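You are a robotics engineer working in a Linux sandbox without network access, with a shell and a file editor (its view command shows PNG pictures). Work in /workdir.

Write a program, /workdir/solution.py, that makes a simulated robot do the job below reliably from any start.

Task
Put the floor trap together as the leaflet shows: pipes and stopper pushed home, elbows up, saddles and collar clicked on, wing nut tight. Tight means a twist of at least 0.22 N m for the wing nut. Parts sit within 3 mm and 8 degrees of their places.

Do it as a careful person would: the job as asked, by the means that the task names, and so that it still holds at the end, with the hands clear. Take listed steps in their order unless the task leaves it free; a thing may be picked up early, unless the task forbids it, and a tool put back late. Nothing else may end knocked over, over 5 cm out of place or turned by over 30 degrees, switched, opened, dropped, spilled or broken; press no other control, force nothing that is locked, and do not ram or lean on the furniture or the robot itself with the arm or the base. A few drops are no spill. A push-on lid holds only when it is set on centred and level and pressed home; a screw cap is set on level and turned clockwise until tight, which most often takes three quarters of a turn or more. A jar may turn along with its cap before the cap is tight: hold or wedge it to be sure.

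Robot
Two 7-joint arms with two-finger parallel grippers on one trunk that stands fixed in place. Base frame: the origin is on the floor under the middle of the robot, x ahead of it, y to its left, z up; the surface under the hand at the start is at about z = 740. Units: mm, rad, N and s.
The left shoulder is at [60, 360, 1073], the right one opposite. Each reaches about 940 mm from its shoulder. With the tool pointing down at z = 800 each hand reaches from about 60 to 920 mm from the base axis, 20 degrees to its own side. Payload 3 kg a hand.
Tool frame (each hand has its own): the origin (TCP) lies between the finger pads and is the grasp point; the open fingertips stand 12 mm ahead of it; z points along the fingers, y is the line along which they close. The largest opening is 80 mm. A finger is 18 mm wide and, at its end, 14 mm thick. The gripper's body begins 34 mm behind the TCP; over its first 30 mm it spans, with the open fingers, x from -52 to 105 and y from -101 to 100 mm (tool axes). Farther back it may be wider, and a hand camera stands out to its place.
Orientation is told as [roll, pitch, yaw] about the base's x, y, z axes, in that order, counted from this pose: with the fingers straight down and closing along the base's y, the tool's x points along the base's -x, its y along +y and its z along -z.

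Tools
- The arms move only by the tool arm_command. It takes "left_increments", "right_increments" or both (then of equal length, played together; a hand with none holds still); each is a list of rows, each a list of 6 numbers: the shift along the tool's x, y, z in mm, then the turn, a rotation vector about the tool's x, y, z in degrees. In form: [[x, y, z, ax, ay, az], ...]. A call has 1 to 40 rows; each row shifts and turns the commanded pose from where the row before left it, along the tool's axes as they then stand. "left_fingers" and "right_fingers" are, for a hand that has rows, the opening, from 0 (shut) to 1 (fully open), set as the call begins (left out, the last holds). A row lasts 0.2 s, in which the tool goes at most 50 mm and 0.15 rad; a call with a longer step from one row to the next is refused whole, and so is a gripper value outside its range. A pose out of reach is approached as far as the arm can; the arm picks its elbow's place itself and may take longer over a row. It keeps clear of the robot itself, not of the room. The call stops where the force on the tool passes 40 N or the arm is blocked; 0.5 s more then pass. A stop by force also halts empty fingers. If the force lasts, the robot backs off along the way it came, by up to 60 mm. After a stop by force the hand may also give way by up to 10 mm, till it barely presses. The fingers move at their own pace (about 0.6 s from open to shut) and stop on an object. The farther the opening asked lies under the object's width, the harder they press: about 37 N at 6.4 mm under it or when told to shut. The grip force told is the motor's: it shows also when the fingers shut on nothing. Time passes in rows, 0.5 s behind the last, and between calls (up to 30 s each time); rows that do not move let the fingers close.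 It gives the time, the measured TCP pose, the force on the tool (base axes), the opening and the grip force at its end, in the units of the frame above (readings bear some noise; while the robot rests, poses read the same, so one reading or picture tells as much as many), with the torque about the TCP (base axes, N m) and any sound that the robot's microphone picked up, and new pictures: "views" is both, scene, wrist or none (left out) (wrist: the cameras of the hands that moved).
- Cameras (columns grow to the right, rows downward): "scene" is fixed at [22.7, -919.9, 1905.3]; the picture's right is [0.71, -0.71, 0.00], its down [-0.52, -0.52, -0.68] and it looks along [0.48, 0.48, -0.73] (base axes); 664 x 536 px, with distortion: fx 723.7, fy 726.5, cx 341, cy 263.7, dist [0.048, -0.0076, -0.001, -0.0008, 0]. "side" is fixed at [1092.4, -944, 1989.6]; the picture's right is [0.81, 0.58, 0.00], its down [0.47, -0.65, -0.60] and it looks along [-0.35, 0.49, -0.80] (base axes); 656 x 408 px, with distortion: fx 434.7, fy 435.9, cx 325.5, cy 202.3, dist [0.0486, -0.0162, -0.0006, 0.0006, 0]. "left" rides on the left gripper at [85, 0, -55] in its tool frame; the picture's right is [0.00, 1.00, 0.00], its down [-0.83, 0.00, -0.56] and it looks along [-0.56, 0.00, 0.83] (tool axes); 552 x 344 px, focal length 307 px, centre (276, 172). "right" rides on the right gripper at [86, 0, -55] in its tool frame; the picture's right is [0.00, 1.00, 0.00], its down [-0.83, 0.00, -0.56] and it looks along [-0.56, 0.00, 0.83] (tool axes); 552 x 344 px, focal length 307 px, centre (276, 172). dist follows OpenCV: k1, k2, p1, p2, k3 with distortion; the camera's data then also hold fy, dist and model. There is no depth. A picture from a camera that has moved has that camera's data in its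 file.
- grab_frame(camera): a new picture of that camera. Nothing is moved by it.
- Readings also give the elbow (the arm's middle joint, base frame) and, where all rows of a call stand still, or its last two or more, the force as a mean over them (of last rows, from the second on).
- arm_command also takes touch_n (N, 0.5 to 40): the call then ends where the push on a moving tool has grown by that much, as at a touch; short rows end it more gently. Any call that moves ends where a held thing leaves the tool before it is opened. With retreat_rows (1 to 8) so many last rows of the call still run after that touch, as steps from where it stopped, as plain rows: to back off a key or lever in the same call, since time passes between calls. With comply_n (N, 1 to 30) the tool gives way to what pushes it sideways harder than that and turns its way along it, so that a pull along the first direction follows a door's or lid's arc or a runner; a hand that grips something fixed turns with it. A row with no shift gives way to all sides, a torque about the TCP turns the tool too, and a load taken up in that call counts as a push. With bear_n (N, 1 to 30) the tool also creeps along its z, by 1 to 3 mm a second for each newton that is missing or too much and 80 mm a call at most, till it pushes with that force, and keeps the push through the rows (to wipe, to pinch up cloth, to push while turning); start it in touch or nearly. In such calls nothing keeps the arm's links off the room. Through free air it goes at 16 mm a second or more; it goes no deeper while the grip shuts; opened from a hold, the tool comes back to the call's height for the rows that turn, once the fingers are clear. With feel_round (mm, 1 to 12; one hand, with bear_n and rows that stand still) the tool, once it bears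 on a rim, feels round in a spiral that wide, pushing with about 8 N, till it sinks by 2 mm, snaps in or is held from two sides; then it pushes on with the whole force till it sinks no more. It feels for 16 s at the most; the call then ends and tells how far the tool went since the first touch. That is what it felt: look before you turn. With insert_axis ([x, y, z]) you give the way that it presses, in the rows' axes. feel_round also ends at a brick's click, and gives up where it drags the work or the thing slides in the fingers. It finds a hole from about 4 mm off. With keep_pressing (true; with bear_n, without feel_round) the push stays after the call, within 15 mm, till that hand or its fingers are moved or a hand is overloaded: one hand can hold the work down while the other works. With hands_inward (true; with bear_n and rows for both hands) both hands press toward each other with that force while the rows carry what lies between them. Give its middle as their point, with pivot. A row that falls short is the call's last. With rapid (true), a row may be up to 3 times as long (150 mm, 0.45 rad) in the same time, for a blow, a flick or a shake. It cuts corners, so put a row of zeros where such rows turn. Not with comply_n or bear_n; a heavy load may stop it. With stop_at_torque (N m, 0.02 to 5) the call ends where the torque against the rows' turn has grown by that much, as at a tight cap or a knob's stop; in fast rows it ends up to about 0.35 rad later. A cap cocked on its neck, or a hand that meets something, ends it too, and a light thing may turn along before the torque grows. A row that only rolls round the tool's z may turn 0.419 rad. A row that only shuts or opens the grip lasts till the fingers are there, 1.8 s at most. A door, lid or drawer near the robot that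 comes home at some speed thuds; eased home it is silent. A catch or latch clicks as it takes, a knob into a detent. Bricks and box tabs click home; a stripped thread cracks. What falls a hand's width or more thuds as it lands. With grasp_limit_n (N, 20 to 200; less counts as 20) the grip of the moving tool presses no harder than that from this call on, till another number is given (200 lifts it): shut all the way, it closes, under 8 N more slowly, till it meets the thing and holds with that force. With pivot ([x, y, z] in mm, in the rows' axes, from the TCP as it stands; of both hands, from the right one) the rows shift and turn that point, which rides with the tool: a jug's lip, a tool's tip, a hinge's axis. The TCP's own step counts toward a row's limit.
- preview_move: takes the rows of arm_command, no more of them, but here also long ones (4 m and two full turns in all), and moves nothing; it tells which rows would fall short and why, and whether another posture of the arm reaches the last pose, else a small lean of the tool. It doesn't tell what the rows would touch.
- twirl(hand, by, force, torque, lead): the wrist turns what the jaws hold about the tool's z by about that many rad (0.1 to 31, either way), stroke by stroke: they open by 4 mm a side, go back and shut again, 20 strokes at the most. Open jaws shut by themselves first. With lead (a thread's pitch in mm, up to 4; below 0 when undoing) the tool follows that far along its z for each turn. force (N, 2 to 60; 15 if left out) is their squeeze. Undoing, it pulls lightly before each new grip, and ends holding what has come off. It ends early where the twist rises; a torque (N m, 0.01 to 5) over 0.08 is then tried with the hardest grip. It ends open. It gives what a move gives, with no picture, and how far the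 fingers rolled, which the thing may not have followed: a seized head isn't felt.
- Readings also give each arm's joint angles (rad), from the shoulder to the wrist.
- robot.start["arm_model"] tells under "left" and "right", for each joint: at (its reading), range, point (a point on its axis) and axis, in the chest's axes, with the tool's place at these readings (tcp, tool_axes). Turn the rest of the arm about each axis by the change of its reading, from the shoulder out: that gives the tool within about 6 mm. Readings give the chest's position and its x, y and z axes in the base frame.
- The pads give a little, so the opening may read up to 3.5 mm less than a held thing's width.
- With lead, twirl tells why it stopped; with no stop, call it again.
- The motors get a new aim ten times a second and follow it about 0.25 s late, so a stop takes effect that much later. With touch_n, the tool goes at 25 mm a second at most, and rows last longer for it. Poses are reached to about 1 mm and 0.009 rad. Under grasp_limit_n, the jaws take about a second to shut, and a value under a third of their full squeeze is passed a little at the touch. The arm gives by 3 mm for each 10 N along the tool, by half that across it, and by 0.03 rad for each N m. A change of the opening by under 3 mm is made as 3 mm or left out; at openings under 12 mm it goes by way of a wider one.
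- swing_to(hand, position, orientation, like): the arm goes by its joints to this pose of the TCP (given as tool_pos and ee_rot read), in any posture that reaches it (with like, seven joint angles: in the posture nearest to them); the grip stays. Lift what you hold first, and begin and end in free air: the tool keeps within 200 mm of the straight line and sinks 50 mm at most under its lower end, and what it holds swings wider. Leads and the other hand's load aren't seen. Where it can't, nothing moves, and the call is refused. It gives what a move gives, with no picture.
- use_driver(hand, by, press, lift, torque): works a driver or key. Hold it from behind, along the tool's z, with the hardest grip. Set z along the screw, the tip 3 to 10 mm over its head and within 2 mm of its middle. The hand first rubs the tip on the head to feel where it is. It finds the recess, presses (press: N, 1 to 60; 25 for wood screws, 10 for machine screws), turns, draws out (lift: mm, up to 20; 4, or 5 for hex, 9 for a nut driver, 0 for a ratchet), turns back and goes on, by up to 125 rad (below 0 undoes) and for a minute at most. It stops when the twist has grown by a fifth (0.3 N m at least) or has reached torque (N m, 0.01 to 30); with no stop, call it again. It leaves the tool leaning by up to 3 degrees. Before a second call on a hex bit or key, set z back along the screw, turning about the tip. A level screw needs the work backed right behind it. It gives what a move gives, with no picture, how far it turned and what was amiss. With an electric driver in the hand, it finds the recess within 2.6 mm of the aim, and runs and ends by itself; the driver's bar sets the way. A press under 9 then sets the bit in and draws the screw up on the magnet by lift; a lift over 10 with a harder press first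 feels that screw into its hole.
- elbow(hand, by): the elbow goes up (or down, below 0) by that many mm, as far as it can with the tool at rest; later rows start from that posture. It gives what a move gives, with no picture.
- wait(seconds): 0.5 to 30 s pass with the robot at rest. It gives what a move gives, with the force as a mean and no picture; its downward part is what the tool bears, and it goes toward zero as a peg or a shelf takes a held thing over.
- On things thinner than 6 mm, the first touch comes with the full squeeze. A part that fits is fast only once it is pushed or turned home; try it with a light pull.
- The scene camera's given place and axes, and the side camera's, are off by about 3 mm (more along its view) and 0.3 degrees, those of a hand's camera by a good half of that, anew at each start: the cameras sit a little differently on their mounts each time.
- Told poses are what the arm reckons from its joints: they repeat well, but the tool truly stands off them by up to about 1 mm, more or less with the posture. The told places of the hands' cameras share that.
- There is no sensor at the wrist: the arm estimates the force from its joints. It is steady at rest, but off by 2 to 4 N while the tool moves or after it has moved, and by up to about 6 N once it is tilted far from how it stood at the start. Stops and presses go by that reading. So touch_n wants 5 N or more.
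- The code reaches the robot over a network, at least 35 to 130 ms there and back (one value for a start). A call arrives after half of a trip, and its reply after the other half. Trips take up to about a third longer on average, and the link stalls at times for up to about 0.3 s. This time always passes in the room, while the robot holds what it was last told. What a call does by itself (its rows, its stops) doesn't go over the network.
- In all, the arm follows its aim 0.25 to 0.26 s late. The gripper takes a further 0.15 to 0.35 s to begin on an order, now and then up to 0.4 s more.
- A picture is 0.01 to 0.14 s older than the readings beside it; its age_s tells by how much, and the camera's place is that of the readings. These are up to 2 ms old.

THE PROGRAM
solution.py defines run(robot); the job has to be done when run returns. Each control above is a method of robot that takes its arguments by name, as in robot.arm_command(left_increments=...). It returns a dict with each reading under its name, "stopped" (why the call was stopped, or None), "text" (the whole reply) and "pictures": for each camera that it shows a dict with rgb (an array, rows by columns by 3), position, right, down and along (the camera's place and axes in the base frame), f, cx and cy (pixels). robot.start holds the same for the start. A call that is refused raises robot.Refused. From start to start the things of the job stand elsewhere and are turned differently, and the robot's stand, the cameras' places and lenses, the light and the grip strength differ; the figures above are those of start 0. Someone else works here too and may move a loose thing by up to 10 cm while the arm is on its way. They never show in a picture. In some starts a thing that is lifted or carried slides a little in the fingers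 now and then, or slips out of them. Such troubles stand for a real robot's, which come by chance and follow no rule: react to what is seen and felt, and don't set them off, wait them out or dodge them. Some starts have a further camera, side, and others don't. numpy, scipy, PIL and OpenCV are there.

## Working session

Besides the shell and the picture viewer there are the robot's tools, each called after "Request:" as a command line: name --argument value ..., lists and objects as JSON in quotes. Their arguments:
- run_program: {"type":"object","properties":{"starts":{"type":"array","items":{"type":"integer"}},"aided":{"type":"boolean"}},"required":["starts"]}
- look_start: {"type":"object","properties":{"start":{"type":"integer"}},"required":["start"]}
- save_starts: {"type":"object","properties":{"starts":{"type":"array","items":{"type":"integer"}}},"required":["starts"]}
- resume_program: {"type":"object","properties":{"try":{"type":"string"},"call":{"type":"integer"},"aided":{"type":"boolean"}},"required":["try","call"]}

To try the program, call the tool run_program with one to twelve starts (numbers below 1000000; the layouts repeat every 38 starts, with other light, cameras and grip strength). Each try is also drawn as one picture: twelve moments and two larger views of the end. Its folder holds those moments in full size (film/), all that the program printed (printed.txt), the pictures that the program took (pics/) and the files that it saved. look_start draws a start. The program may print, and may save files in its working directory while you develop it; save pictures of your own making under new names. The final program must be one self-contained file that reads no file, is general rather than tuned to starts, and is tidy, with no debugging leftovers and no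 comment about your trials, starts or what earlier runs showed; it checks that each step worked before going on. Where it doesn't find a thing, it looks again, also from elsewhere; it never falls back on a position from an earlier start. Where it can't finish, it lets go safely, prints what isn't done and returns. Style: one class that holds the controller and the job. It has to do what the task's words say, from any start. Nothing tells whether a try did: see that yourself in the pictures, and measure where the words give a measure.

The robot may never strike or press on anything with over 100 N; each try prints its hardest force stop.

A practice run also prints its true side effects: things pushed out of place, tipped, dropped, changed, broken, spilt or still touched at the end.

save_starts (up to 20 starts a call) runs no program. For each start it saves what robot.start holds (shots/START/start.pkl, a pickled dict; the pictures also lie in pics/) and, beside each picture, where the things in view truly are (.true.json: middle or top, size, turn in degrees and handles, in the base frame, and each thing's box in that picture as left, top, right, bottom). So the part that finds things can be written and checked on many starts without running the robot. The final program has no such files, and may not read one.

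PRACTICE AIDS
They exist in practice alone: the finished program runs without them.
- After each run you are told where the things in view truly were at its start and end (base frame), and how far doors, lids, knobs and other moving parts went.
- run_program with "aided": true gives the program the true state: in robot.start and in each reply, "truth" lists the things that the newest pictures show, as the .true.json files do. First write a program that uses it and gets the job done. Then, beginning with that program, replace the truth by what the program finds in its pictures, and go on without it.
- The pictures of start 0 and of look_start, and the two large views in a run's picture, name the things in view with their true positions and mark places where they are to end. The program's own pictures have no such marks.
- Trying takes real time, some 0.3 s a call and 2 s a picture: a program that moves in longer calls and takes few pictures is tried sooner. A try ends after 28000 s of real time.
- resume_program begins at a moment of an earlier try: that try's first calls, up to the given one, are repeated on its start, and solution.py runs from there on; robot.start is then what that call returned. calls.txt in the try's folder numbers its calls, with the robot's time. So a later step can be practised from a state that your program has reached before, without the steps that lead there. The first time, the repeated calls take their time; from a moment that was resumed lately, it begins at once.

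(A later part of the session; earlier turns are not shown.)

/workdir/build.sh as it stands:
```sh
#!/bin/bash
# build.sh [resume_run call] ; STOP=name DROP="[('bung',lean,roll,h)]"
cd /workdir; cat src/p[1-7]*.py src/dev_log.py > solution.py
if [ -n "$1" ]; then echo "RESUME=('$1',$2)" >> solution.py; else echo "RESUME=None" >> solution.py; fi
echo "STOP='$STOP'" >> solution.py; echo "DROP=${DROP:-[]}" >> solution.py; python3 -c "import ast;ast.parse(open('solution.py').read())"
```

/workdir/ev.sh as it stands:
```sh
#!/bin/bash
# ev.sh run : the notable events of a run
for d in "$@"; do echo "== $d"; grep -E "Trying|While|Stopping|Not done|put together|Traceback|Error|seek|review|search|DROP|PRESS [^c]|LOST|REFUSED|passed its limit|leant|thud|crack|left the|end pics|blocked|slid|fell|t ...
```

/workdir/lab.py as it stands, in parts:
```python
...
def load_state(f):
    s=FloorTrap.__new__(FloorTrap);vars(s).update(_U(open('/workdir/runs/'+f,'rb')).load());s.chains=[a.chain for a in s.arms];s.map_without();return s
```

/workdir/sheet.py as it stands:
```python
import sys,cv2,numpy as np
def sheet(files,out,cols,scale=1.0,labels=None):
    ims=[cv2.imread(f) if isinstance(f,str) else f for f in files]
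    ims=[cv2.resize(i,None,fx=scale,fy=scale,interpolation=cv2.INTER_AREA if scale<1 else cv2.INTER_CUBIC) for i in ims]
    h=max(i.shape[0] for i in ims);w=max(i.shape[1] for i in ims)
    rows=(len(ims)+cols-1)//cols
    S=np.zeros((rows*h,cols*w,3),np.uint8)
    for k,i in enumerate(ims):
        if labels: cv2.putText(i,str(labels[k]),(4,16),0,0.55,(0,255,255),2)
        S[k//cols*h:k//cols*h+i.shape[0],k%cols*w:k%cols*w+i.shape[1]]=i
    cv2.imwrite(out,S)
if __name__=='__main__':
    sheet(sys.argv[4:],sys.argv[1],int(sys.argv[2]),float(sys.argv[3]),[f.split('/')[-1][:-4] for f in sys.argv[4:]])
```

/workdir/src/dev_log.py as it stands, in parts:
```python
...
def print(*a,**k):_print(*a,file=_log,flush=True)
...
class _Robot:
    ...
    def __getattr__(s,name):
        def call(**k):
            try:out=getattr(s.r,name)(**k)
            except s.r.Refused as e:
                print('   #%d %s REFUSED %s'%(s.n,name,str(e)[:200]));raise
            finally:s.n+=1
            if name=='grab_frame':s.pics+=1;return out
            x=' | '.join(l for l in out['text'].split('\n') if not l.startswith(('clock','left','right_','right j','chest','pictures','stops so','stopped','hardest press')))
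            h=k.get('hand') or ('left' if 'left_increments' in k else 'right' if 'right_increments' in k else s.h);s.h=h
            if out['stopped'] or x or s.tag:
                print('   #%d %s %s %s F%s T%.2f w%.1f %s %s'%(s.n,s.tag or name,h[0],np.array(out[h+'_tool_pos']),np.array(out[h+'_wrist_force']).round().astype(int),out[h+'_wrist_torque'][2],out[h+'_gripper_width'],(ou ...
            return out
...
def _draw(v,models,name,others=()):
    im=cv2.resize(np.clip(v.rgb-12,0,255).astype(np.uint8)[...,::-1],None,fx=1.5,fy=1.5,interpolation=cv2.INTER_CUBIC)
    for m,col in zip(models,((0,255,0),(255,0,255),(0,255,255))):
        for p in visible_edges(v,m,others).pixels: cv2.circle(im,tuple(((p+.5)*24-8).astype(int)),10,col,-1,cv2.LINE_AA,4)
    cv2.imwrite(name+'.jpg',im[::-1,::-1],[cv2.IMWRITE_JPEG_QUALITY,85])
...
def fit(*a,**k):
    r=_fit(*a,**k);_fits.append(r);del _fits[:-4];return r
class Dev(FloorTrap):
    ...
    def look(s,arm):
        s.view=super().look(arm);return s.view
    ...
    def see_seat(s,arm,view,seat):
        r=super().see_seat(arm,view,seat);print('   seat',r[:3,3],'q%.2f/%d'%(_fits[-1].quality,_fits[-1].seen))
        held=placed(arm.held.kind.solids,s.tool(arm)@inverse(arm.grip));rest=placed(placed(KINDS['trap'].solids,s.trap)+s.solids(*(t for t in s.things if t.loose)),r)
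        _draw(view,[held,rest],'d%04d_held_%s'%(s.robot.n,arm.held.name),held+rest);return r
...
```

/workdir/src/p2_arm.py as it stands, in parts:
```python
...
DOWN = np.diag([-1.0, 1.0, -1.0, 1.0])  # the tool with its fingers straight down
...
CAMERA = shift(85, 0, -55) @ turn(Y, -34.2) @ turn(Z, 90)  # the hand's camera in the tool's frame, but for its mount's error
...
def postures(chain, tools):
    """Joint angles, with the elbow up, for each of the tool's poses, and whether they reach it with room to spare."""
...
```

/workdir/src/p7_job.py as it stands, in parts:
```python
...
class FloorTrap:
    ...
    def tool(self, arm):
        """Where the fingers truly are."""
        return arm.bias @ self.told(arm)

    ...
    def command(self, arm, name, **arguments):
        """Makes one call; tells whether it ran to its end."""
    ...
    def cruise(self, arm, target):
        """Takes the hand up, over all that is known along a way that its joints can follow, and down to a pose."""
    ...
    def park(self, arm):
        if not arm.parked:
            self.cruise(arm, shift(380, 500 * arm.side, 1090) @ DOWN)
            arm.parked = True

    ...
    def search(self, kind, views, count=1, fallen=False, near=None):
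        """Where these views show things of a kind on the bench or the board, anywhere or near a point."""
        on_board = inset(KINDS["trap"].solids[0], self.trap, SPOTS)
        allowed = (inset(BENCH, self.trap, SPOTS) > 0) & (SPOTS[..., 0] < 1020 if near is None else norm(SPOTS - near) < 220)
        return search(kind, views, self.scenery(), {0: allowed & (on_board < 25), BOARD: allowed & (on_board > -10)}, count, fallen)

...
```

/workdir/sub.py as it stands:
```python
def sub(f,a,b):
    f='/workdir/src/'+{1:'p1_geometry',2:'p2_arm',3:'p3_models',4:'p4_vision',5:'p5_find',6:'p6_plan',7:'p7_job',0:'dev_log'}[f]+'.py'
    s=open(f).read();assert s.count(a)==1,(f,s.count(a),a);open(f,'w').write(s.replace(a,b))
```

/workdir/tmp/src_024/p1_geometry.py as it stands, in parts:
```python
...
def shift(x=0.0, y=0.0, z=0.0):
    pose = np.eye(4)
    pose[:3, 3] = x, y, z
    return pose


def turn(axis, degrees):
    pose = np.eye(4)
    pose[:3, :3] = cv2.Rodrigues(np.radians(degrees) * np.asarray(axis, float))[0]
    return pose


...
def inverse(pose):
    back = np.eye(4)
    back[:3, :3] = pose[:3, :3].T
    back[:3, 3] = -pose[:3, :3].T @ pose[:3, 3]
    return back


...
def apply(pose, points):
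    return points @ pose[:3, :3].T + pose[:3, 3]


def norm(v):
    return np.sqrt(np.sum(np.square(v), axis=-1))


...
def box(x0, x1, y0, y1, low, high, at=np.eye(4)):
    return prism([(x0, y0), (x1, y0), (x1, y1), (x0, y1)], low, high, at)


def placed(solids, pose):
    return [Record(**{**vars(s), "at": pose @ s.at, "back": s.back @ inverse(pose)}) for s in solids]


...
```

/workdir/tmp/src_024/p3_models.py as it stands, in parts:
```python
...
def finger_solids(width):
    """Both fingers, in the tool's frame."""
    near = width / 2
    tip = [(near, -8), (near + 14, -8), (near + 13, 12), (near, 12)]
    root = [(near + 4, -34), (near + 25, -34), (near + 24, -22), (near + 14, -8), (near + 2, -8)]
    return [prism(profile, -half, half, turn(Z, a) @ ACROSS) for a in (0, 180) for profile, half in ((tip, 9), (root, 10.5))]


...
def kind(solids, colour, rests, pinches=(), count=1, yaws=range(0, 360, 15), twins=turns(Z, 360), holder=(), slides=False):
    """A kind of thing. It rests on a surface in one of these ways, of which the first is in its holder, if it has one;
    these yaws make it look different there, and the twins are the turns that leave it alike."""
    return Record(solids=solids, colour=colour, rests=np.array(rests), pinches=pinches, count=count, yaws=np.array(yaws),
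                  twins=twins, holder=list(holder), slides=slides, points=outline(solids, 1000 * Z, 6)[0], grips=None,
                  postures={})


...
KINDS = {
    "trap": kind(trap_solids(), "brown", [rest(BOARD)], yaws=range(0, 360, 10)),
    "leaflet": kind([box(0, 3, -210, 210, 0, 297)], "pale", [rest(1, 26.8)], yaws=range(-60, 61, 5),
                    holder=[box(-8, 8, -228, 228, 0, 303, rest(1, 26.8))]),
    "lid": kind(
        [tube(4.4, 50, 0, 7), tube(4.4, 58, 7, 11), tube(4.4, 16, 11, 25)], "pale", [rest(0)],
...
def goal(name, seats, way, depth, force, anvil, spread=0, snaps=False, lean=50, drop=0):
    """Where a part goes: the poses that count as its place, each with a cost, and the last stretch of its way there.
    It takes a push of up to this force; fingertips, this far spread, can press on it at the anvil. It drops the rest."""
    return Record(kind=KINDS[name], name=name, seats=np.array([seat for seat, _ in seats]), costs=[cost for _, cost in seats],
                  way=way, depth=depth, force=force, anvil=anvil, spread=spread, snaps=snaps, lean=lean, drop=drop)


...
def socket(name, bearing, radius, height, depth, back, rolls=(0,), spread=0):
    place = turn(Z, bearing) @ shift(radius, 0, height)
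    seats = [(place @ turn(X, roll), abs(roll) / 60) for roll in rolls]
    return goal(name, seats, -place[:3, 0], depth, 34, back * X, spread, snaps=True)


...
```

```bash
cd /workdir && N=14 ./ev.sh 025_start7 025_start30 025_start23 025_start36 025_start5; grep -n "TAKE" runs/025_start7/log.txt | head -8 | cut -c1-150; N=30 ./ev.sh 025_start34
```

```text
== 025_start7
#98 t202 search saddle 24 0.84[ 579 -413 748][-1. 0. -0.] 0.82[ 673 -328 748][-1. 0. -0.] 0.19[646 -39 760][-1. 0. -0.]
      2 #98 t202 search saddle 24 0.11[695 -34 760][-1. 0. -0.]
 lea[1028 38 873] lid[ 646 -552 752] bra[631 299 776] bra[730 307 776] bra[564 291 776] out[817 294 771] sto[835 157 763] col[ 858
#138 t307 search saddle 11 0.29[ 492 -560 748][-1. 0. -0.]
#155 t340 search saddle 4 0.81[ 501 -568 748][-1. -0. -0.]
#155 t340 seek saddle [ 501. -568. 748.] tilt 1
#235 t548 search bung 4 0.84[875 59 757][-0. -0. 1.]
#235 t548 seek bung [875. 59. 757.] tilt 0
 #267 arm_command r [ 782.4 -354.8 857.4] w0.0 row 1 (right): the held thing left the tool 
Trying again: the baffle slipped out of the fingers.
#310 t714 review lost: ['baffle']
#329 t749 search baffle 4 0.77[ 776 -357 786][-0.1 -0. 1. ]
#329 t749 seek baffle [ 776. -357. 786.] tilt 2
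The floor trap is put together.
== 025_start30
Stopping: no grip leads the saddle to its place.
Not done: saddle, bung, bung, bung, collar, lid, nut
#460 t893 end pics 75 cpu 91
== 025_start23
 #274 arm_command l [579.1 184.4 870.3] w0.0 row 7 (left): the held thing left the tool 
Trying again: the branch slipped out of the fingers.
#319 t594 review lost: ['branch']
#332 t617 search branch 4 0.92[628 241 763][0. 1. 0.]
#332 t617 seek branch [628. 241. 763.] tilt 89
 #343 arm_command l [668.2 305.3 849.8] w19.9 row 4 (left): the held thing left the tool heard: thud
Trying again: the branch slipped out of the fingers.
#387 t743 review lost: ['branch']
#400 t766 search branch 4 0.94[655 247 763][0. 1. 0.]
#400 t766 seek branch [655. 247. 763.] tilt 89
The floor trap is put together.
#934 t1677 end pics 144 cpu 150
== 025_start36
#282 t572 PRESS branch r cost 1.6 lean 45
 #381 arm_command l [ 523.3 -118.5 805.1] w42.5 row 1 (left): F passed its limit at 40 N 
#404 t764 PRESS branch l cost 1.2 lean 60
The floor trap is put together.
#884 t1574 end pics 116 cpu 105
== 025_start5
#530 t956 PRESS bung r cost 0.0 lean 0
#595 t1054 PRESS bung l cost 0.0 lean 0
Trying again: the lid is not where it was.
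#715 t1247 search lid 4 1.06[ 749 -500 753][-0. -0. 1.]
#715 t1247 seek lid [ 749. -500. 753.] tilt 0
The floor trap is put together.
#885 t1529 end pics 115 cpu 107
11:#155 t340 TAKE collar r [ 858. -525.  759.] cost 16.2 w10 lean 0>0 sw [0. 0. 0.] [600.  40. 752.]
15:#173 t403 TAKE collar l [600.  40. 771.] cost 6.3 w10 lean 0>0 sw [0. 0. 0.] [680. 440. 740.]
19:#195 t452 TAKE collar l [680. 440. 759.] cost 12.7 w10 lean 40>40 sw [0. 0. 0.] [880. -28. 745.]
26:#235 t548 TAKE bung l [875.  59. 757.] cost 9.5 w47 lean 30>30 sw [0. 0. 0.] [ 580. -340.  740.]
29:#254 t597 TAKE baffle r [ 781. -354.  787.] cost 0.6 w32 lean 8>10 sw [0. 0. 0.] home
36:#329 t749 TAKE baffle r [ 776. -357.  786.] cost 0.5 w32 lean 6>10 sw [0. 0. 0.] home
46:#350 t803 TAKE outlet l [817. 294. 771.] cost 6.4 w50 lean 2>3 sw [0. 0. 0.] [ 600. -220.  779.]
50:#372 t848 TAKE outlet r [ 600. -220.  779.] cost 2.3 w50 lean 13>14 sw [0. 0. 0.] home
== 025_start34
Trying again: the saddle is not where it was.
#122 t273 search saddle 4 0.83[ 799 -139 747][ 1. 0. -0.]
#122 t273 seek saddle [ 799. -139. 747.] tilt 0
#258 t534 PRESS branch r cost 1.6 lean 45
#294 t578 PRESS branch r cost 1.6 lean 45
Trying again: the bung is not in its place.
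#648 t1175 search bung 4 0.27[ 691 -119 766][-0.9 0.1 -0.5]
#648 t1175 seek bung [ 700. -186. 831.] tilt 1
Trying again: the bung is not in its place.
#706 t1292 search bung 4 0.88[ 852 -131 756][0. 0. 1.]
#706 t1292 seek bung [ 852. -131. 756.] tilt 1
Trying again: the bung is not in its place.
#782 t1437 search bung 4 0.79[862 -77 756][-0.1 -0.7 -0.7]
#782 t1437 seek bung [862. -77. 756.] tilt 137
Trying again: the bung is not in its place.
#847 t1562 search bung 4 0.84[ 873 -307 756][-0.1 0. 1. ]
#847 t1562 seek bung [ 873. -307. 756.] tilt 3
Trying again: the bung is not in its place.
#905 t1670 search bung 4 0.80[ 858 -253 762][-0.2 -0.9 0.3]
#905 t1670 seek bung [ 858. -253. 762.] tilt 71
Trying again: the bung is not in its place.
#961 t1781 search bung 4 0.66[ 875 -103 763][0.9 0.3 0.2]
#961 t1781 seek bung [ 875. -103. 763.] tilt 79
Stopping: no grip leads the bung to its place.
Not done: branch (not surely fast), bung, bung, bung, collar, lid, nut
#964 t1808 end pics 169 cpu 212
```

```bash
cd /workdir && awk '/TAKE branch/{p=1} /^#3[0-9][0-9] .*TAKE/{p=0} p' runs/025_start34/log.txt | cut -c1-220 | head -40; ls runs/025_start34 | grep "d0[23].*branch" | head -20; grep -h -B3 "PRESS branch" runs/024_start37/log.txt runs/024_start22/log.txt runs/025_start36/log.txt | cut -c1-150;  grep -h "push" runs/02[45]*/log.txt | wc -l
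```

```text
#223 t486 TAKE branch l [682. 348. 776.] cost 5.9 w47 lean 23>20 sw [0. 0. 0.] home
   seen [ 0.2 -0.5  0.1] q0.59 w 47.2
   held [-0.1  0.1 -0.3  0.3 -0.4  0.2] q 0.68/178 0.67/179
   seat [ 1.  -0.3 -0. ] q0.64/109
   held [-0.   0.  -0.   0.  -0.1 -0. ] q 0.69/178 0.69/179
   seat [ 0.7 -0.7 -0. ] q0.77/92
   #240 enter l [ 692.8 -181.   812.1] F[-3 -2  1] T0.63 w47.2  
   ahead 2.3 True
   push False calls 14 F [ 18.3 -33.9  -1.5] ahead -2.6
   short 2.2
   verify [ 2.2  3.  -1.  -0.7  1.1  1.8] q0.63/178
#258 t534 PRESS branch r cost 1.6 lean 45
   push False calls 25 F [ 17.3 -34.1  -0.2] ahead 7.3
   short 0.3
   verify [-2.  -3.5  0.1  1.2  0.4 -1.7] q0.52/229
#294 t578 PRESS branch r cost 1.6 lean 45
   push False calls 24 F [ 16.6 -34.9  -1.1] ahead 7.1
   short 0.2
   verify [-2.1 -2.7  0.3  0.9  0.3 -1.3] q0.51/227
d0232_take_branch.jpg
d0236_held_branch.jpg
d0238_held_branch.jpg
d0258_done_branch.jpg
d0294_done_branch.jpg
d0326_done_branch.jpg
d0337_take_branch.jpg
d0341_held_branch.jpg
d0343_held_branch.jpg
d0369_take_branch.jpg
d0372_held_branch.jpg
d0374_held_branch.jpg
   push False calls 16 F [ 17.8 -32.   -3.6] ahead -3.9
   short 2.4
   verify [ 2.4  1.5 -0.5 -0.8  0.6  0.9] q0.65/182
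#228 t454 PRESS branch r cost 1.6 lean 45
--
   push False calls 16 F [  9.  -27.    4.6] ahead -5.0
   short 1.9
   verify [ 1.9  1.5 -0.5 -0.3  0.9  1.2] q0.61/193
#313 t612 PRESS branch r cost 1.6 lean 45
--
   push False calls 14 F [  8.7 -24.9   1.3] ahead -5.4
   short 2.1
   verify [ 2.   3.4 -0.3 -0.3  0.3  2.7] q0.56/419
#282 t572 PRESS branch r cost 1.6 lean 45
--
   push False calls 15 F [ 0.6  0.4 -2.5] ahead -5.8
   short 13.6
   verify [13.6 -0.8 -0.9  0.7  0.2  1.3] q0.57/458
#404 t764 PRESS branch l cost 1.2 lean 60
182
```

```bash
cd /workdir && cat > t37.py <<'E'
import glob,re,sys,numpy as np
for f in sorted(glob.glob('runs/%s_*/log.txt'%sys.argv[2])):
    line=f[5:-8].replace('start','').ljust(7)
    for l in open(f):
        if 'TAKE' in l: n=l.split()[3];cur=l.split()[4]+re.search(r'>(\d+)',l).group(1)
        if 'PRESS' in l: cur='P'
        m=re.match(r'   push (\w+) calls (\d+) F \[(.*)\] ahead (\S+)',l)
        if m and n in sys.argv[1]:line+=' %s%s:%.0f/%s%s'%('' if ',' not in sys.argv[1] else n[:3]+' ',cur,np.linalg.norm(np.array(m.group(3).split(),float)),m.group(4),'' if m.group(1)=='True' else '!')
    print(line)
E
python3 t37.py branch '02[345]'; python3 t37.py outlet,stopper,saddle,collar '02[45]'
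```

```text
023_11  r0:16/-0.7 l0:19/-2.0 l0:17/-0.8
023_13  r0:19/-1.7 l0:18/-2.4 l0:17/-1.6
023_14  r0:24/-1.5 l0:18/-2.2 l0:15/-0.6
023_15  r10:20/-1.1 l0:20/-1.7 l0:19/-0.9
023_4   r10:20/-0.8
023_9   l10:29/-1.8 l0:19/-1.1 l0:17/-1.4
024_2   r20:18/-1.1 l0:20/-2.5 l0:18/-1.4
024_20  l20:28/-1.1 l0:15/-1.1 l0:17/-0.9
024_22  l30:29/-5.0! P:20/7.7 l0:20/-2.0 l0:18/-1.3
024_29  r0:14/-1.2 l0:17/-0.9 l0:22/-1.6
024_37  l30:37/-3.9! P:21/6.4 l0:22/-1.2 l0:17/-1.6
024_4   r0:18/-1.2 l0:21/-1.9 r0:19/-0.9
025_23  r0:23/-1.3 l0:13/-1.2 l0:19/-1.1
025_30  r0:20/-1.8 l0:21/-2.2 l0:15/-1.3
025_34  l20:39/-2.6! P:38/7.3! P:39/7.1! l0:19/-1.4 l0:21/-0.9
025_36  l20:26/-5.4! P:34/7.2! l0:17/-1.8 l0:3/-5.8! P:17/-3.3
025_5   r0:20/-1.1 l0:21/-1.2 l0:17/-0.7
025_7   r0:19/-1.2 l0:20/-1.3 l0:20/-1.3
024_2   out l31:19/-0.6 sto l20:17/-0.6 sad r10:14/0.1 sad l10:4/1.5! sad P:19/11.4 sad r10:18/-0.8 col r20:9/0.8! col P:19/4.9
024_20  out l14:20/-0.3 sto l20:24/0.1 sad r10:21/-0.5 sad l10:20/0.4 sad r10:19/-0.7 col r30:8/1.1! col P:25/4.4
024_22  out l31:21/0.1 sto l20:10/-0.1 sad r10:14/-0.6 sad l10:17/0.7 sad r10:20/-0.1 col r20:7/0.8! col P:23/4.2
024_29  out l31:24/-0.5 sto l20:13/0.2 sad r10:14/-0.6 sad l10:15/0.6 sad r10:21/-0.6 col r20:6/0.6! col P:14/4.2
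024_37  out l31:23/0.5 sto l20:8/0.1 sad r10:23/-0.2 sad l10:13/0.3 sad r10:20/-0.7 col r20:6/0.2! col P:10/3.9
024_4   out r0:17/-0.3 sto l20:8/-0.1 sad r10:20/-0.4 sad l10:25/0.5 sad r10:15/-0.5 col r20:10/0.6! col P:17/4.2
025_23  out l31:28/-0.3 sto l20:14/0.0 sad r10:17/-0.3 sad l10:21/0.7 sad l10:24/-0.1 col r20:6/0.3! col P:23/4.4
025_30  out r27:27/-0.1 sto l20:9/0.1 sad r10:21/-0.5 sad l10:16/0.4
025_34  out r0:22/-0.1 sto l20:18/0.2 sad r10:17/-0.7 sad l10:18/0.2 sad r10:12/-0.2
025_36  out r0:23/0.3 sto l20:23/-0.2 sad r10:24/-0.7 sad l10:20/0.8 sad r10:20/-0.2 col r20:7/0.7! col P:10/4.8
025_5   out l31:22/0.1 sto l20:19/0.1 sad r10:17/-0.5 sad l10:26/0.1 sad r10:20/-0.6 col r20:7/0.0! col P:14/4.5
025_7   out r14:20/-0.1 sto l20:15/0.1 sad r10:21/-0.8 sad l10:27/0.6 sad r10:11/-0.0 col l20:7/-0.3! col P:16/4.2
```

```bash
cd /workdir && python3 sheet.py tmp/a.png 2 0.95 runs/025_start34/d0238_held_branch.jpg runs/025_start34/d0258_done_branch.jpg runs/025_start34/d0294_done_branch.jpg runs/025_start34/d0326_done_branch.jpg
```

```text
(no output)
```

View /workdir/tmp/a.png

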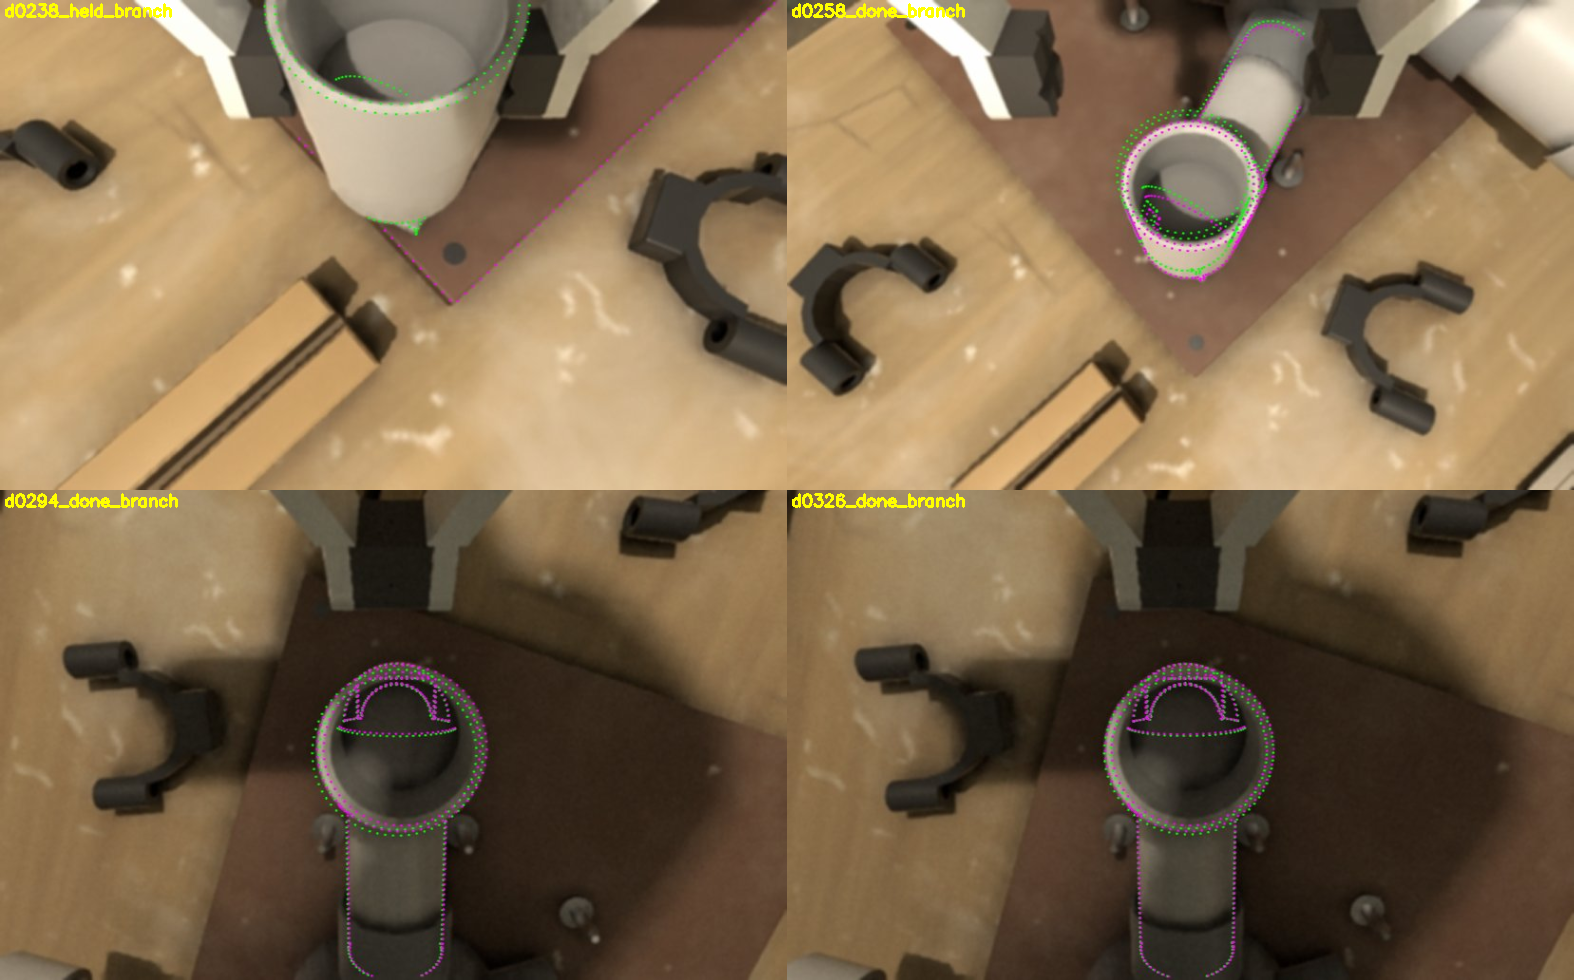

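```bash
cd /workdir && awk '/^#3[0-9][0-9] .*TAKE/{p=1} /^#648/{p=0} p' runs/025_start34/log.txt | grep -v "   seen\|   held\|   seat" | cut -c1-170 | tail -42;  awk '/^#282/{p=1} /^#4[3-9][0-9]/{p=0} p' runs/025_start36/log.txt | cut -c1-170 | head -30
```

```text
#326 t611 TAKE branch l [606. 369. 776.] cost 2.1 w47 lean 3>0 sw [0. 0. 0.] home
   #345 enter l [693.3 120.4 801.6] F[0 2 0] T0.23 w47.2  
   ahead 2.2 True
   #357 arm_command l [692.7 116.8 800.5] F[ 3 19  1] T0.00 w47.2  heard: snap
   push True calls 12 F [ 3.4 19.   0.9] ahead -1.4
#360 t659 TAKE branch l [508. 371. 776.] cost 1.1 w47 lean 3>0 sw [0. 0. 0.] home
   #376 enter l [ 517.2 -123.9  800.9] F[-2  0  0] T0.27 w47.2  
   ahead 1.5 True
   #386 arm_command l [ 518.7 -121.8  800.4] F[-20  -6   1] T0.38 w47.2  heard: snap
   push True calls 10 F [-20.   -6.    1.2] ahead -0.9
#389 t703 TAKE saddle r [ 799. -139.  747.] cost 19.4 w16 lean 16>16 sw [0. 0. 0.] [ 649. -420.  748.]
   #407 arm_command r [ 639.8 -450.8  756.5] F[-1 -2  1] T0.26 w14.6 row 12 (right): F changed by as much as was asked; the commanded pose now lies on the row's line, as 
#410 t748 TAKE saddle r [ 620. -420.  748.] cost 11.7 w28 lean 26>65 sw [0. 0. 0.] [ 520. -360.  740.]
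   #425 arm_command r [ 528.8 -359.5  799.8] F[ 1 -3  3] T-0.08 w27.0 row 9 (right): F changed by as much as was asked; the commanded pose now lies on the row's line, as 
#428 t784 TAKE saddle r [ 520. -360.  769.] cost 0.8 w28 lean 10>10 sw [0. 0. 0.] home
   #445 enter r [ 676.9 -128.3  818.3] F[ 1 -2 -1] T0.28 w27.3  
   ahead 2.5 True
   #454 arm_command r [ 676.5 -128.4  815.1] F[-5 -5 15] T0.31 w27.3  heard: snap
   push True calls 9 F [-5.3 -5.1 15.1] ahead -0.7
#457 t825 TAKE saddle r [ 603. -327.  748.] cost 11.7 w28 lean 26>65 sw [0. 0. 0.] [540. 100. 752.]
   #473 arm_command r [531.  100.4 810.3] F[ 3 -3 -1] T0.51 w27.0 row 12 (right): F changed by as much as was asked; the commanded pose now lies on the row's line, as far
#476 t864 TAKE saddle l [540. 100. 781.] cost 0.8 w28 lean 10>10 sw [0. 0. 0.] home
   #496 enter l [676.3  67.2 817.4] F[0 2 2] T0.44 w27.3  
   ahead 2.7 True
   #504 arm_command l [676.6  68.2 814.9] F[-6  6 16] T0.42 w27.3  heard: snap
   push True calls 8 F [-5.7  5.7 16.1] ahead 0.2
#507 t918 TAKE saddle r [ 706. -422.  748.] cost 11.7 w28 lean 26>65 sw [0. 0. 0.] [ 520. -340.  740.]
   #525 arm_command r [ 529.5 -339.9  798.4] F[ 0 -2  1] T0.09 w27.0 row 9 (right): F changed by as much as was asked; the commanded pose now lies on the row's line, as f
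#528 t956 TAKE saddle r [ 520. -340.  769.] cost 0.8 w28 lean 10>10 sw [0. 0. 0.] home
   #545 enter r [559.5 -92.3 817.8] F[ 2 -1 -1] T0.31 w27.3  
   ahead 2.8 True
   #552 arm_command r [559.5 -92.2 814.8] F[ 0 -3 11] T0.23 w27.3  heard: snap
   push True calls 7 F [-0.2 -3.2 11.3] ahead -0.2
#555 t1002 TAKE bung l [815.  92. 756.] cost 5.6 w12 lean 5>5 sw [0. 0. 0.] [520. 100. 752.]
   #574 arm_command l [520.6  99.8 786.5] F[-1  2  1] T0.08 w11.1 row 12 (left): F changed by as much as was asked; the commanded pose now lies on the row's line, as far 
#577 t1048 TAKE bung r [520. 100. 768.] cost 0.6 w12 lean 0>0 sw [0. 0. 0.] home
   #598 enter r [ 693.6 -179.3  852.3] F[ 0 -2  6] T0.21 w11.3  
   #599 enter r [ 700.4 -186.4  848.9] F[ 1 -3  5] T0.02 w11.3  the right tool went since the first touch: [6.8, -7.0, -3.5]
   ahead 2.7 True
   push False calls 14 F [-8.  -6.6 29.2] ahead -0.9
   verify [-7.6 -6.8 -0.4  0.7  0.5  0. ] q0.49/233
Trying again: the bung is not in its place.
#282 t572 PRESS branch r cost 1.6 lean 45
   push False calls 24 F [ 13.  -31.5  -0.1] ahead 7.2
   #313 arm_command r [ 712.2 -226.2  779.2] F[-3  3 -2] T-0.26 w0.0  heard: snap
#314 t611 TAKE branch l [597. 359. 776.] cost 2.5 w47 lean 3>0 sw [0. 0. 0.] home
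   seen [-0.  -0.3  0.1] q0.63 w 47.2
   held [ 0.1 -0.1  0.8  0.2 -0.1  0.4] q 0.67/161 0.68/164
   seat [-0.6  0.1 -0.7] q0.64/192
   held [-0.3 -0.   0.3  0.   0.3  0.3] q 0.73/164 0.73/166
   seat [-0.8  0.2 -0.5] q0.46/136
   #333 enter l [694.3 121.1 812.9] F[ 1  1 -1] T0.13 w47.2  
   ahead 2.3 True
   #346 arm_command l [693.2 117.2 813.1] F[ 6 16  0] T-0.02 w47.2  heard: snap
   push True calls 13 F [ 5.7 16.5  0.4] ahead -1.8
#349 t661 TAKE branch l [505. 372. 776.] cost 1.1 w47 lean 3>0 sw [0. 0. 0.] home
   seen [-0.  -0.7  0.1] q0.65 w 47.2
   held [ 0.2 -0.1  0.2  0.1 -1.  -0.1] q 0.70/114 0.70/112
   seat [-0.4 -0.4 -0.4] q0.42/242
   held [-0.   0.  -0.1 -0.   0.1  0.2] q 0.77/111 0.77/112
   seat [-0.5 -0.1 -0.1] q0.46/198
   #365 enter l [ 504.8 -130.5  799.7] F[ 0 -2 -1] T0.09 w47.2 row 11 (left): F changed by as much as was asked; the commanded pose now lies on the row's line, as far alo
   #366 enter l [ 521.3 -120.5  805.9] F[ -4 -11  -3] T-0.06 w47.2  the left tool went since the first touch: [2.9, 1.4, 6.2]
   ahead -3.0 True
   #381 arm_command l [ 523.3 -118.5  805.1] F[ 1  0 -2] T0.00 w42.5 row 1 (left): F passed its limit at 40 N (the readings are from after the stop) 
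   push False calls 15 F [ 0.6  0.4 -2.5] ahead -5.8
   short 13.6
   verify [13.6 -0.8 -0.9  0.7  0.2  1.3] q0.57/458
#404 t764 PRESS branch l cost 1.2 lean 60
   #434 arm_command l [ 488.4 -144.1  775.9] F[-15  -9   0] T-0.38 w0.0  heard: snap
   push True calls 21 F [-14.8  -9.1   0. ] ahead -3.3
```

```bash
cd /workdir && cat > t38.py <<'E'
import glob,re,sys,numpy as np,collections
np.set_printoptions(precision=1,suppress=True,linewidth=200)
R=[]
for f in sorted(glob.glob('runs/%s_*/log.txt'%sys.argv[2])):
    k=0
    for l in open(f):
        if 'TAKE' in l:
            r=dict(run=f[5:-8],n=l.split()[3],h=l.split()[4],lean=re.search(r'lean (\S+)',l).group(1),home='home' in l,held=np.zeros(6),seat=np.zeros(3),seen=0,stop='',at=None);R.append(r)
        m=re.match(r'   held \[(.*)\] q (\S+)/(\d+)',l)
        if m:r['held']=r['held']+np.array(m.group(1).split(),float);r['seen']=m.group(3)
        m=re.match(r'   seat \[(.*)\] q',l)
        if m:r['seat']=np.array(m.group(1).split(),float)
        m=re.match(r'   #\d+ enter . \[(.*?)\]',l)
        if m and r['at'] is None:r['at']=np.array(m.group(1).split(),float);r['stop']='STOP' if 'F changed' in l else ''
for r in R:
    if r['n'] in sys.argv[1] and r['home'] and r['at'] is not None and (len(sys.argv)<4 or r['stop']):print(r['run'].replace('start',''),r['n'][:3],r['h'],r['lean'],r['held'],r['seen'],r['seat'],r['at'].round(),r['stop'])
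E
python3 t38.py branch '025'; echo; python3 t38.py branch,outlet,stopper,saddle,bung,collar,lid,baffle '02[345]' 1
```

```text
025_23 bra r 3>0 [-0.3 -0.2  0.3  0.  -1.1 -0.2] 111 [ 0.5 -0.4 -0.1] [ 695. -231.  801.] 
025_23 bra l 3>0 [-1.7  0.2  0.3  0.  -0.8  0.7] 108 [-0.6  0.  -0.1] [694.  73. 801.] 
025_23 bra l 3>0 [ 2.7  0.5 24.6 -0.5 -0.6  0. ] 184 [-0.1 -0.4  0.2] [ 519. -171.  826.] 
025_30 bra r 3>0 [-0.5 -0.1  0.7  0.2 -1.1 -0.4] 106 [ 0.3 -0.2 -0.1] [ 744. -181.  801.] 
025_30 bra l 3>0 [0.  0.1 1.6 0.5 0.7 0.4] 160 [-0.6  0.3 -0.4] [744. 122. 814.] 
025_30 bra l 3>0 [ 0.3  0.3  0.8 -0.3 -0.9 -0.6] 114 [-0.2 -0.7  0. ] [ 566. -124.  802.] 
025_34 bra l 23>20 [-0.1  0.1 -0.3  0.3 -0.5  0.2] 178 [ 0.7 -0.7 -0. ] [ 693. -181.  812.] 
025_34 bra l 3>0 [ 0.7  0.1  1.3  0.1 -0.6  0.4] 109 [-0.6  0.3 -0.1] [693. 120. 802.] 
025_34 bra l 3>0 [ 0.   0.2  0.5  0.2 -1.  -0.5] 112 [-0.4 -0.1 -0.1] [ 517. -124.  801.] 
025_36 bra l 23>20 [ 1.7 -0.2 -0.4  0.  -0.4  0.7] 183 [ 0.7 -0.6 -0. ] [ 693. -180.  811.] 
025_36 bra l 3>0 [-0.2 -0.1  1.1  0.2  0.2  0.7] 164 [-0.8  0.2 -0.5] [694. 121. 813.] 
025_36 bra l 3>0 [ 0.2 -0.1  0.1  0.1 -0.9  0.1] 111 [-0.5 -0.1 -0.1] [ 505. -130.  800.] STOP
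025_5 bra r 3>0 [-0.3  0.   0.1 -0.1 -0.8  0.1] 116 [ 0.6 -0.3 -0. ] [ 744. -133.  800.] 
025_5 bra l 3>0 [-0.8  0.1 -0.9 -0.2 -0.8 -0.1] 104 [-0.6  0.2 -0.1] [745. 172. 800.] 
025_5 bra l 3>0 [ 0.1  0.  -0.4  0.2 -0.8 -0.7] 112 [-0.3 -0.6  0. ] [565. -74. 800.] 
025_7 bra r 3>0 [ 0.5  0.1  0.2 -0.3 -0.9  0.3] 108 [ 0.2 -0.3 -0.1] [ 744. -231.  799.] 
025_7 bra l 3>0 [-1.2  0.  -1.8 -0.3 -0.3 -0.9] 151 [ 0.1  0.3 -0.1] [746.  72. 810.] 
025_7 bra l 3>0 [ 0.1 -0.1  0.   0.1 -0.6  0.1] 114 [-0.5 -0.1 -0.1] [ 564. -173.  801.] 

023_11 sto l 20>20 [ 0.9 -1.   0.2  0.  -2.2 -0.1] 49 [-0.6  0.1 -0.2] [553. -14. 782.] STOP
023_11 bun l 35>35 [ 0.8  1.   0.  -0.3  1.4 -0.2] 64 [ 0.4 -0.5  0. ] [ 694. -225.  858.] STOP
023_11 bun l 1>0 [-0.4 -1.9 -0.6  0.6 -1.6 -1. ] 143 [-0.6  0.4 -0.5] [694.  68. 853.] STOP
023_11 bun l 0>0 [ 0.1 -1.6 -0.4  0.4 -0.2  0.4] 136 [ 0.5 -0.3 -0.4] [ 519. -174.  853.] STOP
023_13 sto l 20>20 [ 0.3 -0.4  0.3 -0.2 -2.3 -0.1] 47 [-0.   0.2 -0.3] [553. -13. 782.] STOP
023_13 bun r 0>0 [-0.1  0.7  0.3 -0.2 -0.9 -0.9] 133 [-0.4 -0.4 -0.7] [ 694. -230.  853.] STOP
023_13 bun r 0>0 [ 0.1 -0.3  0.1  0.  -1.4  0.1] 130 [-0.2 -0.  -0.1] [693.  69. 855.] STOP
023_13 bun r 0>0 [-1.2  1.  -0.6  0.1 -1.2  0.4] 120 [ 0.3 -0.3 -0.4] [ 520. -171.  852.] STOP
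023_15 bun l 25>25 [-0.3 -0.1  0.6  0.2 -1.   0. ] 104 [ 0.8 -0.1  0.2] [ 690. -178.  858.] STOP
023_15 bun l 0>0 [ 1.6 -1.5 -0.9  0.3 -1.  -0.4] 129 [-0.7  0.  -0.5] [693. 116. 852.] STOP
023_15 bun l 0>0 [-1.  -1.4 -0.9  0.3 -0.2 -0.3] 128 [ 0.6 -0.  -0.3] [ 518. -122.  852.] STOP
023_9 bun l 0>0 [-0.4  0.1  1.1  0.  -0.7 -0.1] 134 [-0.5 -0.1 -0.4] [694. 170. 854.] STOP
023_9 bun l 15>15 [ 0.5  0.4 -1.   0.  -1.3  0.2] 97 [ 0.3 -0.2 -0.4] [520. -72. 855.] STOP
024_2 bra l 3>0 [ 1.  -0.1  0.   0.  -1.   1.1] 107 [-0.4 -0.1 -0.1] [ 505. -182.  802.] STOP
024_22 sad r 10>10 [-0.6 -0.3  1.1  0.1 -0.6  0.2] 208 [ 0.   0.3 -0.4] [728. -80. 829.] STOP
024_22 bun l 0>0 [-0.8 -1.8  2.2  0.4  5.9 -1.7] 146 [-0.7 -0.1 -0.7] [743. 170. 859.] STOP
024_37 bun l 35>35 [ 1.  -1.5 -0.6  0.5 -1.6  0.9] 68 [ 0.5 -0.3  0. ] [ 744. -127.  858.] STOP
024_4 bun l 30>30 [ 1.   0.1  5.1  0.2  0.9 -0.2] 111 [ 0.5 -0.9  0.3] [ 692. -229.  862.] STOP
024_4 bun r 5>5 [ 0.   0.5  0.4 -0.2 -0.8 -0.1] 119 [ 0.3 -0.4 -0.2] [694.  70. 856.] STOP
024_4 bun l 0>0 [-3.2  1.8  1.6 -0.1  1.3  1.3] 144 [ 0.2 -0.8 -0.3] [ 519. -167.  855.] STOP
025_23 bun l 30>30 [ 0.1  0.5  0.1  0.  -0.3  0.1] 151 [-0.4 -0.4 -0.3] [ 690. -230.  859.] STOP
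025_30 sad r 10>10 [-0.4  0.   1.2  0.2 -0.1  0. ] 216 [ 0.   0.5 -0.4] [ 729. -129.  830.] STOP
025_36 bra l 3>0 [ 0.2 -0.1  0.1  0.1 -0.9  0.1] 111 [-0.5 -0.1 -0.1] [ 505. -130.  800.] STOP
025_36 bun r 5>5 [ 1.3  0.  -0.2 -0.1 -1.2 -0.2] 130 [ 0.2 -0.9 -0.1] [ 694. -178.  853.] STOP
025_5 sto l 20>20 [-0.4  0.2  0.6  0.   0.   0. ] 44 [-0.1 -0.2 -0.2] [603.  87. 781.] STOP
025_7 bun r 0>0 [-0.3  0.   0.1  0.  -0.4 -0.4] 129 [ 0.1  0.1 -0.1] [ 743. -228.  852.] STOP
```

```bash
cd /workdir && cat > e8.py <<'E'
from sub import sub
sub(3,'def socket(name, bearing, radius, height, depth, back, rolls=(0,), spread=0):','def socket(name, bearing, radius, height, depth, back, rolls=(0,), **more):')
sub(3,'back * X, spread, snaps=True)','back * X, snaps=True, **more)')
sub(3,'socket("branch", a, 156.5, 25.6, 22, 23.5)','socket("branch", a, 156.5, 25.6, 22, 23.5, lean=12)')
sub(7,'''        picture = self.robot.grab_frame(camera=arm.hand)["pictures"][arm.hand]
''','''        self.command(arm, "grab_frame", camera=arm.hand)
        picture = self.readings["pictures"][arm.hand]
''')
E
cat >> src/dev_log.py <<'E'
E
grep -n "grab_frame" runs/025_start34/calls.txt | head -2; cat > src/dev_side.py <<'E'
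def _side(s,arm,goal,seen):
    other=s.arms[1-s.arms.index(arm) if False else int(arm is s.arms[0])];back=shift(*-goal.way*(goal.depth+8));kind=goal.kind
    pose=s.tool(arm)@inverse(arm.grip);point=apply(pose,np.array([-70,0,0.]));V=[]
    for yaw,pitch in SIDE:
        t=turn(Z,yaw)@turn(Y,pitch)@DOWN;t=shift(*(point-apply(t@CAMERA,330*Z)))@t
        print('side',t[:3,3],postures(other.chain,[t])[1]);s.cruise(other,t);V.append(s.look(other))
    trap=placed(KINDS['trap'].solids,s.trap);held=placed(kind.solids,pose);hand=placed(finger_solids(47)+[box(-30,30,-101,101,-100,-34)],s.tool(arm))
    for v in V:
        a=fit(kind.solids,pose,pose@shift(-97),[2,0.01,2,0.01,2,0.01],[v],trap+hand);b=fit(trap[1:],np.eye(4),seen@shift(-97),[1,0.01,1,0,0,0],[v],held+hand)
        print('SIDE tip',a.moved,'q%.2f/%d'%(a.quality,a.seen),'trap',b.moved[:3],'q%.2f'%b.quality)
        _draw(v,[placed(kind.solids,a.pose),placed(trap,b.pose)],'side%d_%d'%(s.robot.n,V.index(v) if False else id(v)%1000))
    s.park(other)
_lu=Dev.line_up
def _lu2(s,arm,goal,seat):
    r=_lu(s,arm,goal,seat)
    if goal.name=='branch':_side(s,arm,goal,r)
    return r
Dev.line_up=_lu2
SIDE=[(-54,20)]
E
python3 - <<'E'
import sys;sys.path.insert(0,'/workdir')
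from lab import *
s=load_state('025_start34/state_360.pkl');point=apply(s.goals[0].seats[0],np.array([-40,0,0.]));print(point)
for yaw in(-54,-60,-40,126):
  for pitch in (0,15,25):
    t=turn(Z,yaw)@turn(Y,pitch)@DOWN;t=shift(*(point-apply(t@CAMERA,330*Z)))@t;print(yaw,pitch,t[:3,3].round(),(t@CAMERA)[:3,2],postures(s.chains[0],[t])[1])
E
```

```text
9:9 17.6 s grab_frame
12:12 22.5 s grab_frame
[550.43 -98.65 777.6 ]
-54 0 [491. -17. 996.] [ 0.33 -0.45 -0.83] [ True]
-54 15 [ 527.  -66. 1014.] [ 0.19 -0.27 -0.94] [ True]
-54 25 [ 551.  -99. 1018.] [ 0.09 -0.13 -0.99] [ True]
-60 0 [500. -12. 996.] [ 0.28 -0.49 -0.83] [ True]
-60 15 [ 530.  -63. 1014.] [ 0.16 -0.28 -0.94] [ True]
-60 25 [ 551. -100. 1018.] [ 0.08 -0.14 -0.99] [ True]
-40 0 [473. -34. 996.] [ 0.43 -0.36 -0.83] [ True]
-40 15 [ 519.  -73. 1014.] [ 0.25 -0.21 -0.94] [ True]
-40 25 [ 551.  -99. 1018.] [ 0.12 -0.1  -0.99] [ True]
126 0 [ 609. -180.  996.] [-0.33  0.45 -0.83] [ True]
126 15 [ 574. -132. 1014.] [-0.19  0.27 -0.94] [ True]
126 25 [ 550.  -98. 1018.] [-0.09  0.13 -0.99] [ True]
```

```bash
cd /workdir && python3 e8.py && sed -i 's/SIDE=\[(-54,20)\]/SIDE=[(126,-20),(140,-25)]/' src/dev_side.py && sed -i 's/if name==.grab_frame.:s.pics+=1;return out/if name=="grab_frame":\n                s.pics+=1\n                if "heard" in out["text"]:print("   #%d grab %s"%(s.n,out["text"][:300]))\n                if s.pics==1:print("   grab keys",list(out))\n                return out/' src/dev_log.py && STOP=saddle ./build.sh 025_start34 360 && cat src/dev_side.py >> solution.py && (export OMP_NUM_THREADS=1; nohup python3 t9.py > tmp/plan38.txt 2>&1 &)
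```

```text
(no output)
```

Request:
resume_program --try "025_start34" --call 360

```text
start 34: the program ran to its end; ended at 722 s after 38 calls; force stops 0; side effects: none; picture: runs/026_start34/film.png
truly, at the start (base frame, mm): test bung middle [669.0, 236.0, 756.0], turned 14.0 degrees; test bung middle [816.0, 92.0, 756.0], turned -165.0 degrees; test bung middle [536.0, 210.0, 756.0], turned 15.0 degrees; siphon baffle middle [731.0, -305.0, 787.0], turned -90.0 degrees; sealing lid middle [611.0, -538.0, 752.0], turned -93.0 degrees; inlet branch middle [510.0, 371.0, 777.0], turned 160.0 degrees; pipe saddle middle [706.0, -423.0, 748.0], turned 158.0 degrees; inlet branch middle [608.0, 369.0, 777.0], turned -176.0 degrees; pipe saddle middle [603.0, -328.0, 748.0], turned -168.0 degrees; inlet branch middle [683.0, 348.0, 777.0], turned 177.0 degrees; pipe saddle middle [811.0, -54.0, 748.0], turned -156.0 degrees; blanking stopper middle [786.0, 191.0, 763.0], turned -154.0 degrees; outlet pipe middle [768.0, 345.0, 772.0], turned -180.0 degrees; riser collar middle [847.0, -403.0, 759.0], turned -61.0 degrees; wing nut middle [549.0, -427.0, 750.0], turned -168.0 degrees
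truly, at the end (base frame, mm): test bung middle [669.0, 236.0, 756.0], turned 14.0 degrees; test bung middle [816.0, 92.0, 756.0], turned -165.0 degrees; test bung middle [536.0, 210.0, 756.0], turned 15.0 degrees; siphon baffle middle [669.0, -30.0, 830.0], turned 90.0 degrees; sealing lid middle [611.0, -538.0, 752.0], turned -93.0 degrees; inlet branch middle [548.0, -100.0, 791.0], turned -54.0 degrees; pipe saddle middle [706.0, -423.0, 748.0], turned 158.0 degrees; inlet branch middle [682.0, 83.0, 791.0], turned 162.0 degrees; pipe saddle middle [603.0, -328.0, 748.0], turned -168.0 degrees; inlet branch middle [682.0, -145.0, 790.0], turned 18.0 degrees; pipe saddle middle [799.0, -139.0, 748.0], turned -157.0 degrees; blanking stopper middle [580.0, 17.0, 777.0], turned -126.0 degrees; outlet pipe middle [754.0, -30.0, 814.0], turned 90.0 degrees; riser collar middle [847.0, -403.0, 759.0], turned -61.0 degrees; wing nut middle [549.0, -427.0, 750.0], turned -168.0 degrees
```

```bash
cd /workdir && cut -c1-200 runs/026_start34/log.txt; ls runs/026_start34 | grep side; grep -c . tmp/plan38.txt
```

```text
#360 t659 TAKE branch l [508. 371. 776.] cost 1.1 w47 lean 3>0 sw [0. 0. 0.] home
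   grab keys ['stopped', 'text', 'taken', 'pictures']
   seen [-0.3 -1.3  0.2] q0.59 w 47.2
   held [ 0.4  0.3  0.5 -0.  -1.  -0.3] q 0.65/112 0.66/110
   seat [-0.1  0.1 -0.1] q0.44/221
   held [ 0.2 -0.  -0.4 -0.1  0.2  0.1] q 0.76/111 0.76/113
   seat [-0.4  0.  -0.1] q0.39/204
side [ 650.  -235.3  948.3] [ True]
side [ 691.  -216.4  932.9] [ True]
SIDE tip [ 0.2  0.  -1.3 -0.  -0.7 -0. ] q0.66/75 trap [-0.1  0.  -0.4] q0.41
SIDE tip [ 0.3 -0.  -0.8  0.  -1.  -0. ] q0.45/88 trap [ 0.3 -0.   0.2] q0.39
   #384 enter l [ 517.3 -122.5  800.4] F[-2  0 -1] T0.14 w47.2  
   ahead 1.2 True
   #395 arm_command l [ 519.1 -121.   800.3] F[-20  -6   3] T0.26 w47.2  heard: snap
   push True calls 11 F [-19.7  -6.4   3. ] ahead -1.1
#398 t722 end pics 6 cpu 2
side381_216.jpg
side381_520.jpg
40
```

```bash
cd /workdir && ls runs/026_start34 | grep held; grep '!!!' tmp/plan38.txt | cut -c1-60; python3 -c "
from sheet import sheet;import cv2,glob
a=[cv2.imread(f)[0:330,230:600] for f in sorted(glob.glob('runs/026_start34/*held_branch.jpg'))[-1:]]+[cv2.imread('runs/026_start34/side381_216.jpg')[90:420,230:640],cv2.imread('runs/026_start34/side381_520.jpg')[90:420,230:640]]
sheet(a,'tmp/a.png',3,1.4)"
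```

```text
d0372_held_branch.jpg
d0374_held_branch.jpg
 7 (694,-80) n16 baf:r1(7>10) out:l6(1>2) out:r2(12>14) sto:
30 (695,-30) n16 baf:r1(7>10) out:l8(1>2) out:r3(19>26) sto:
```

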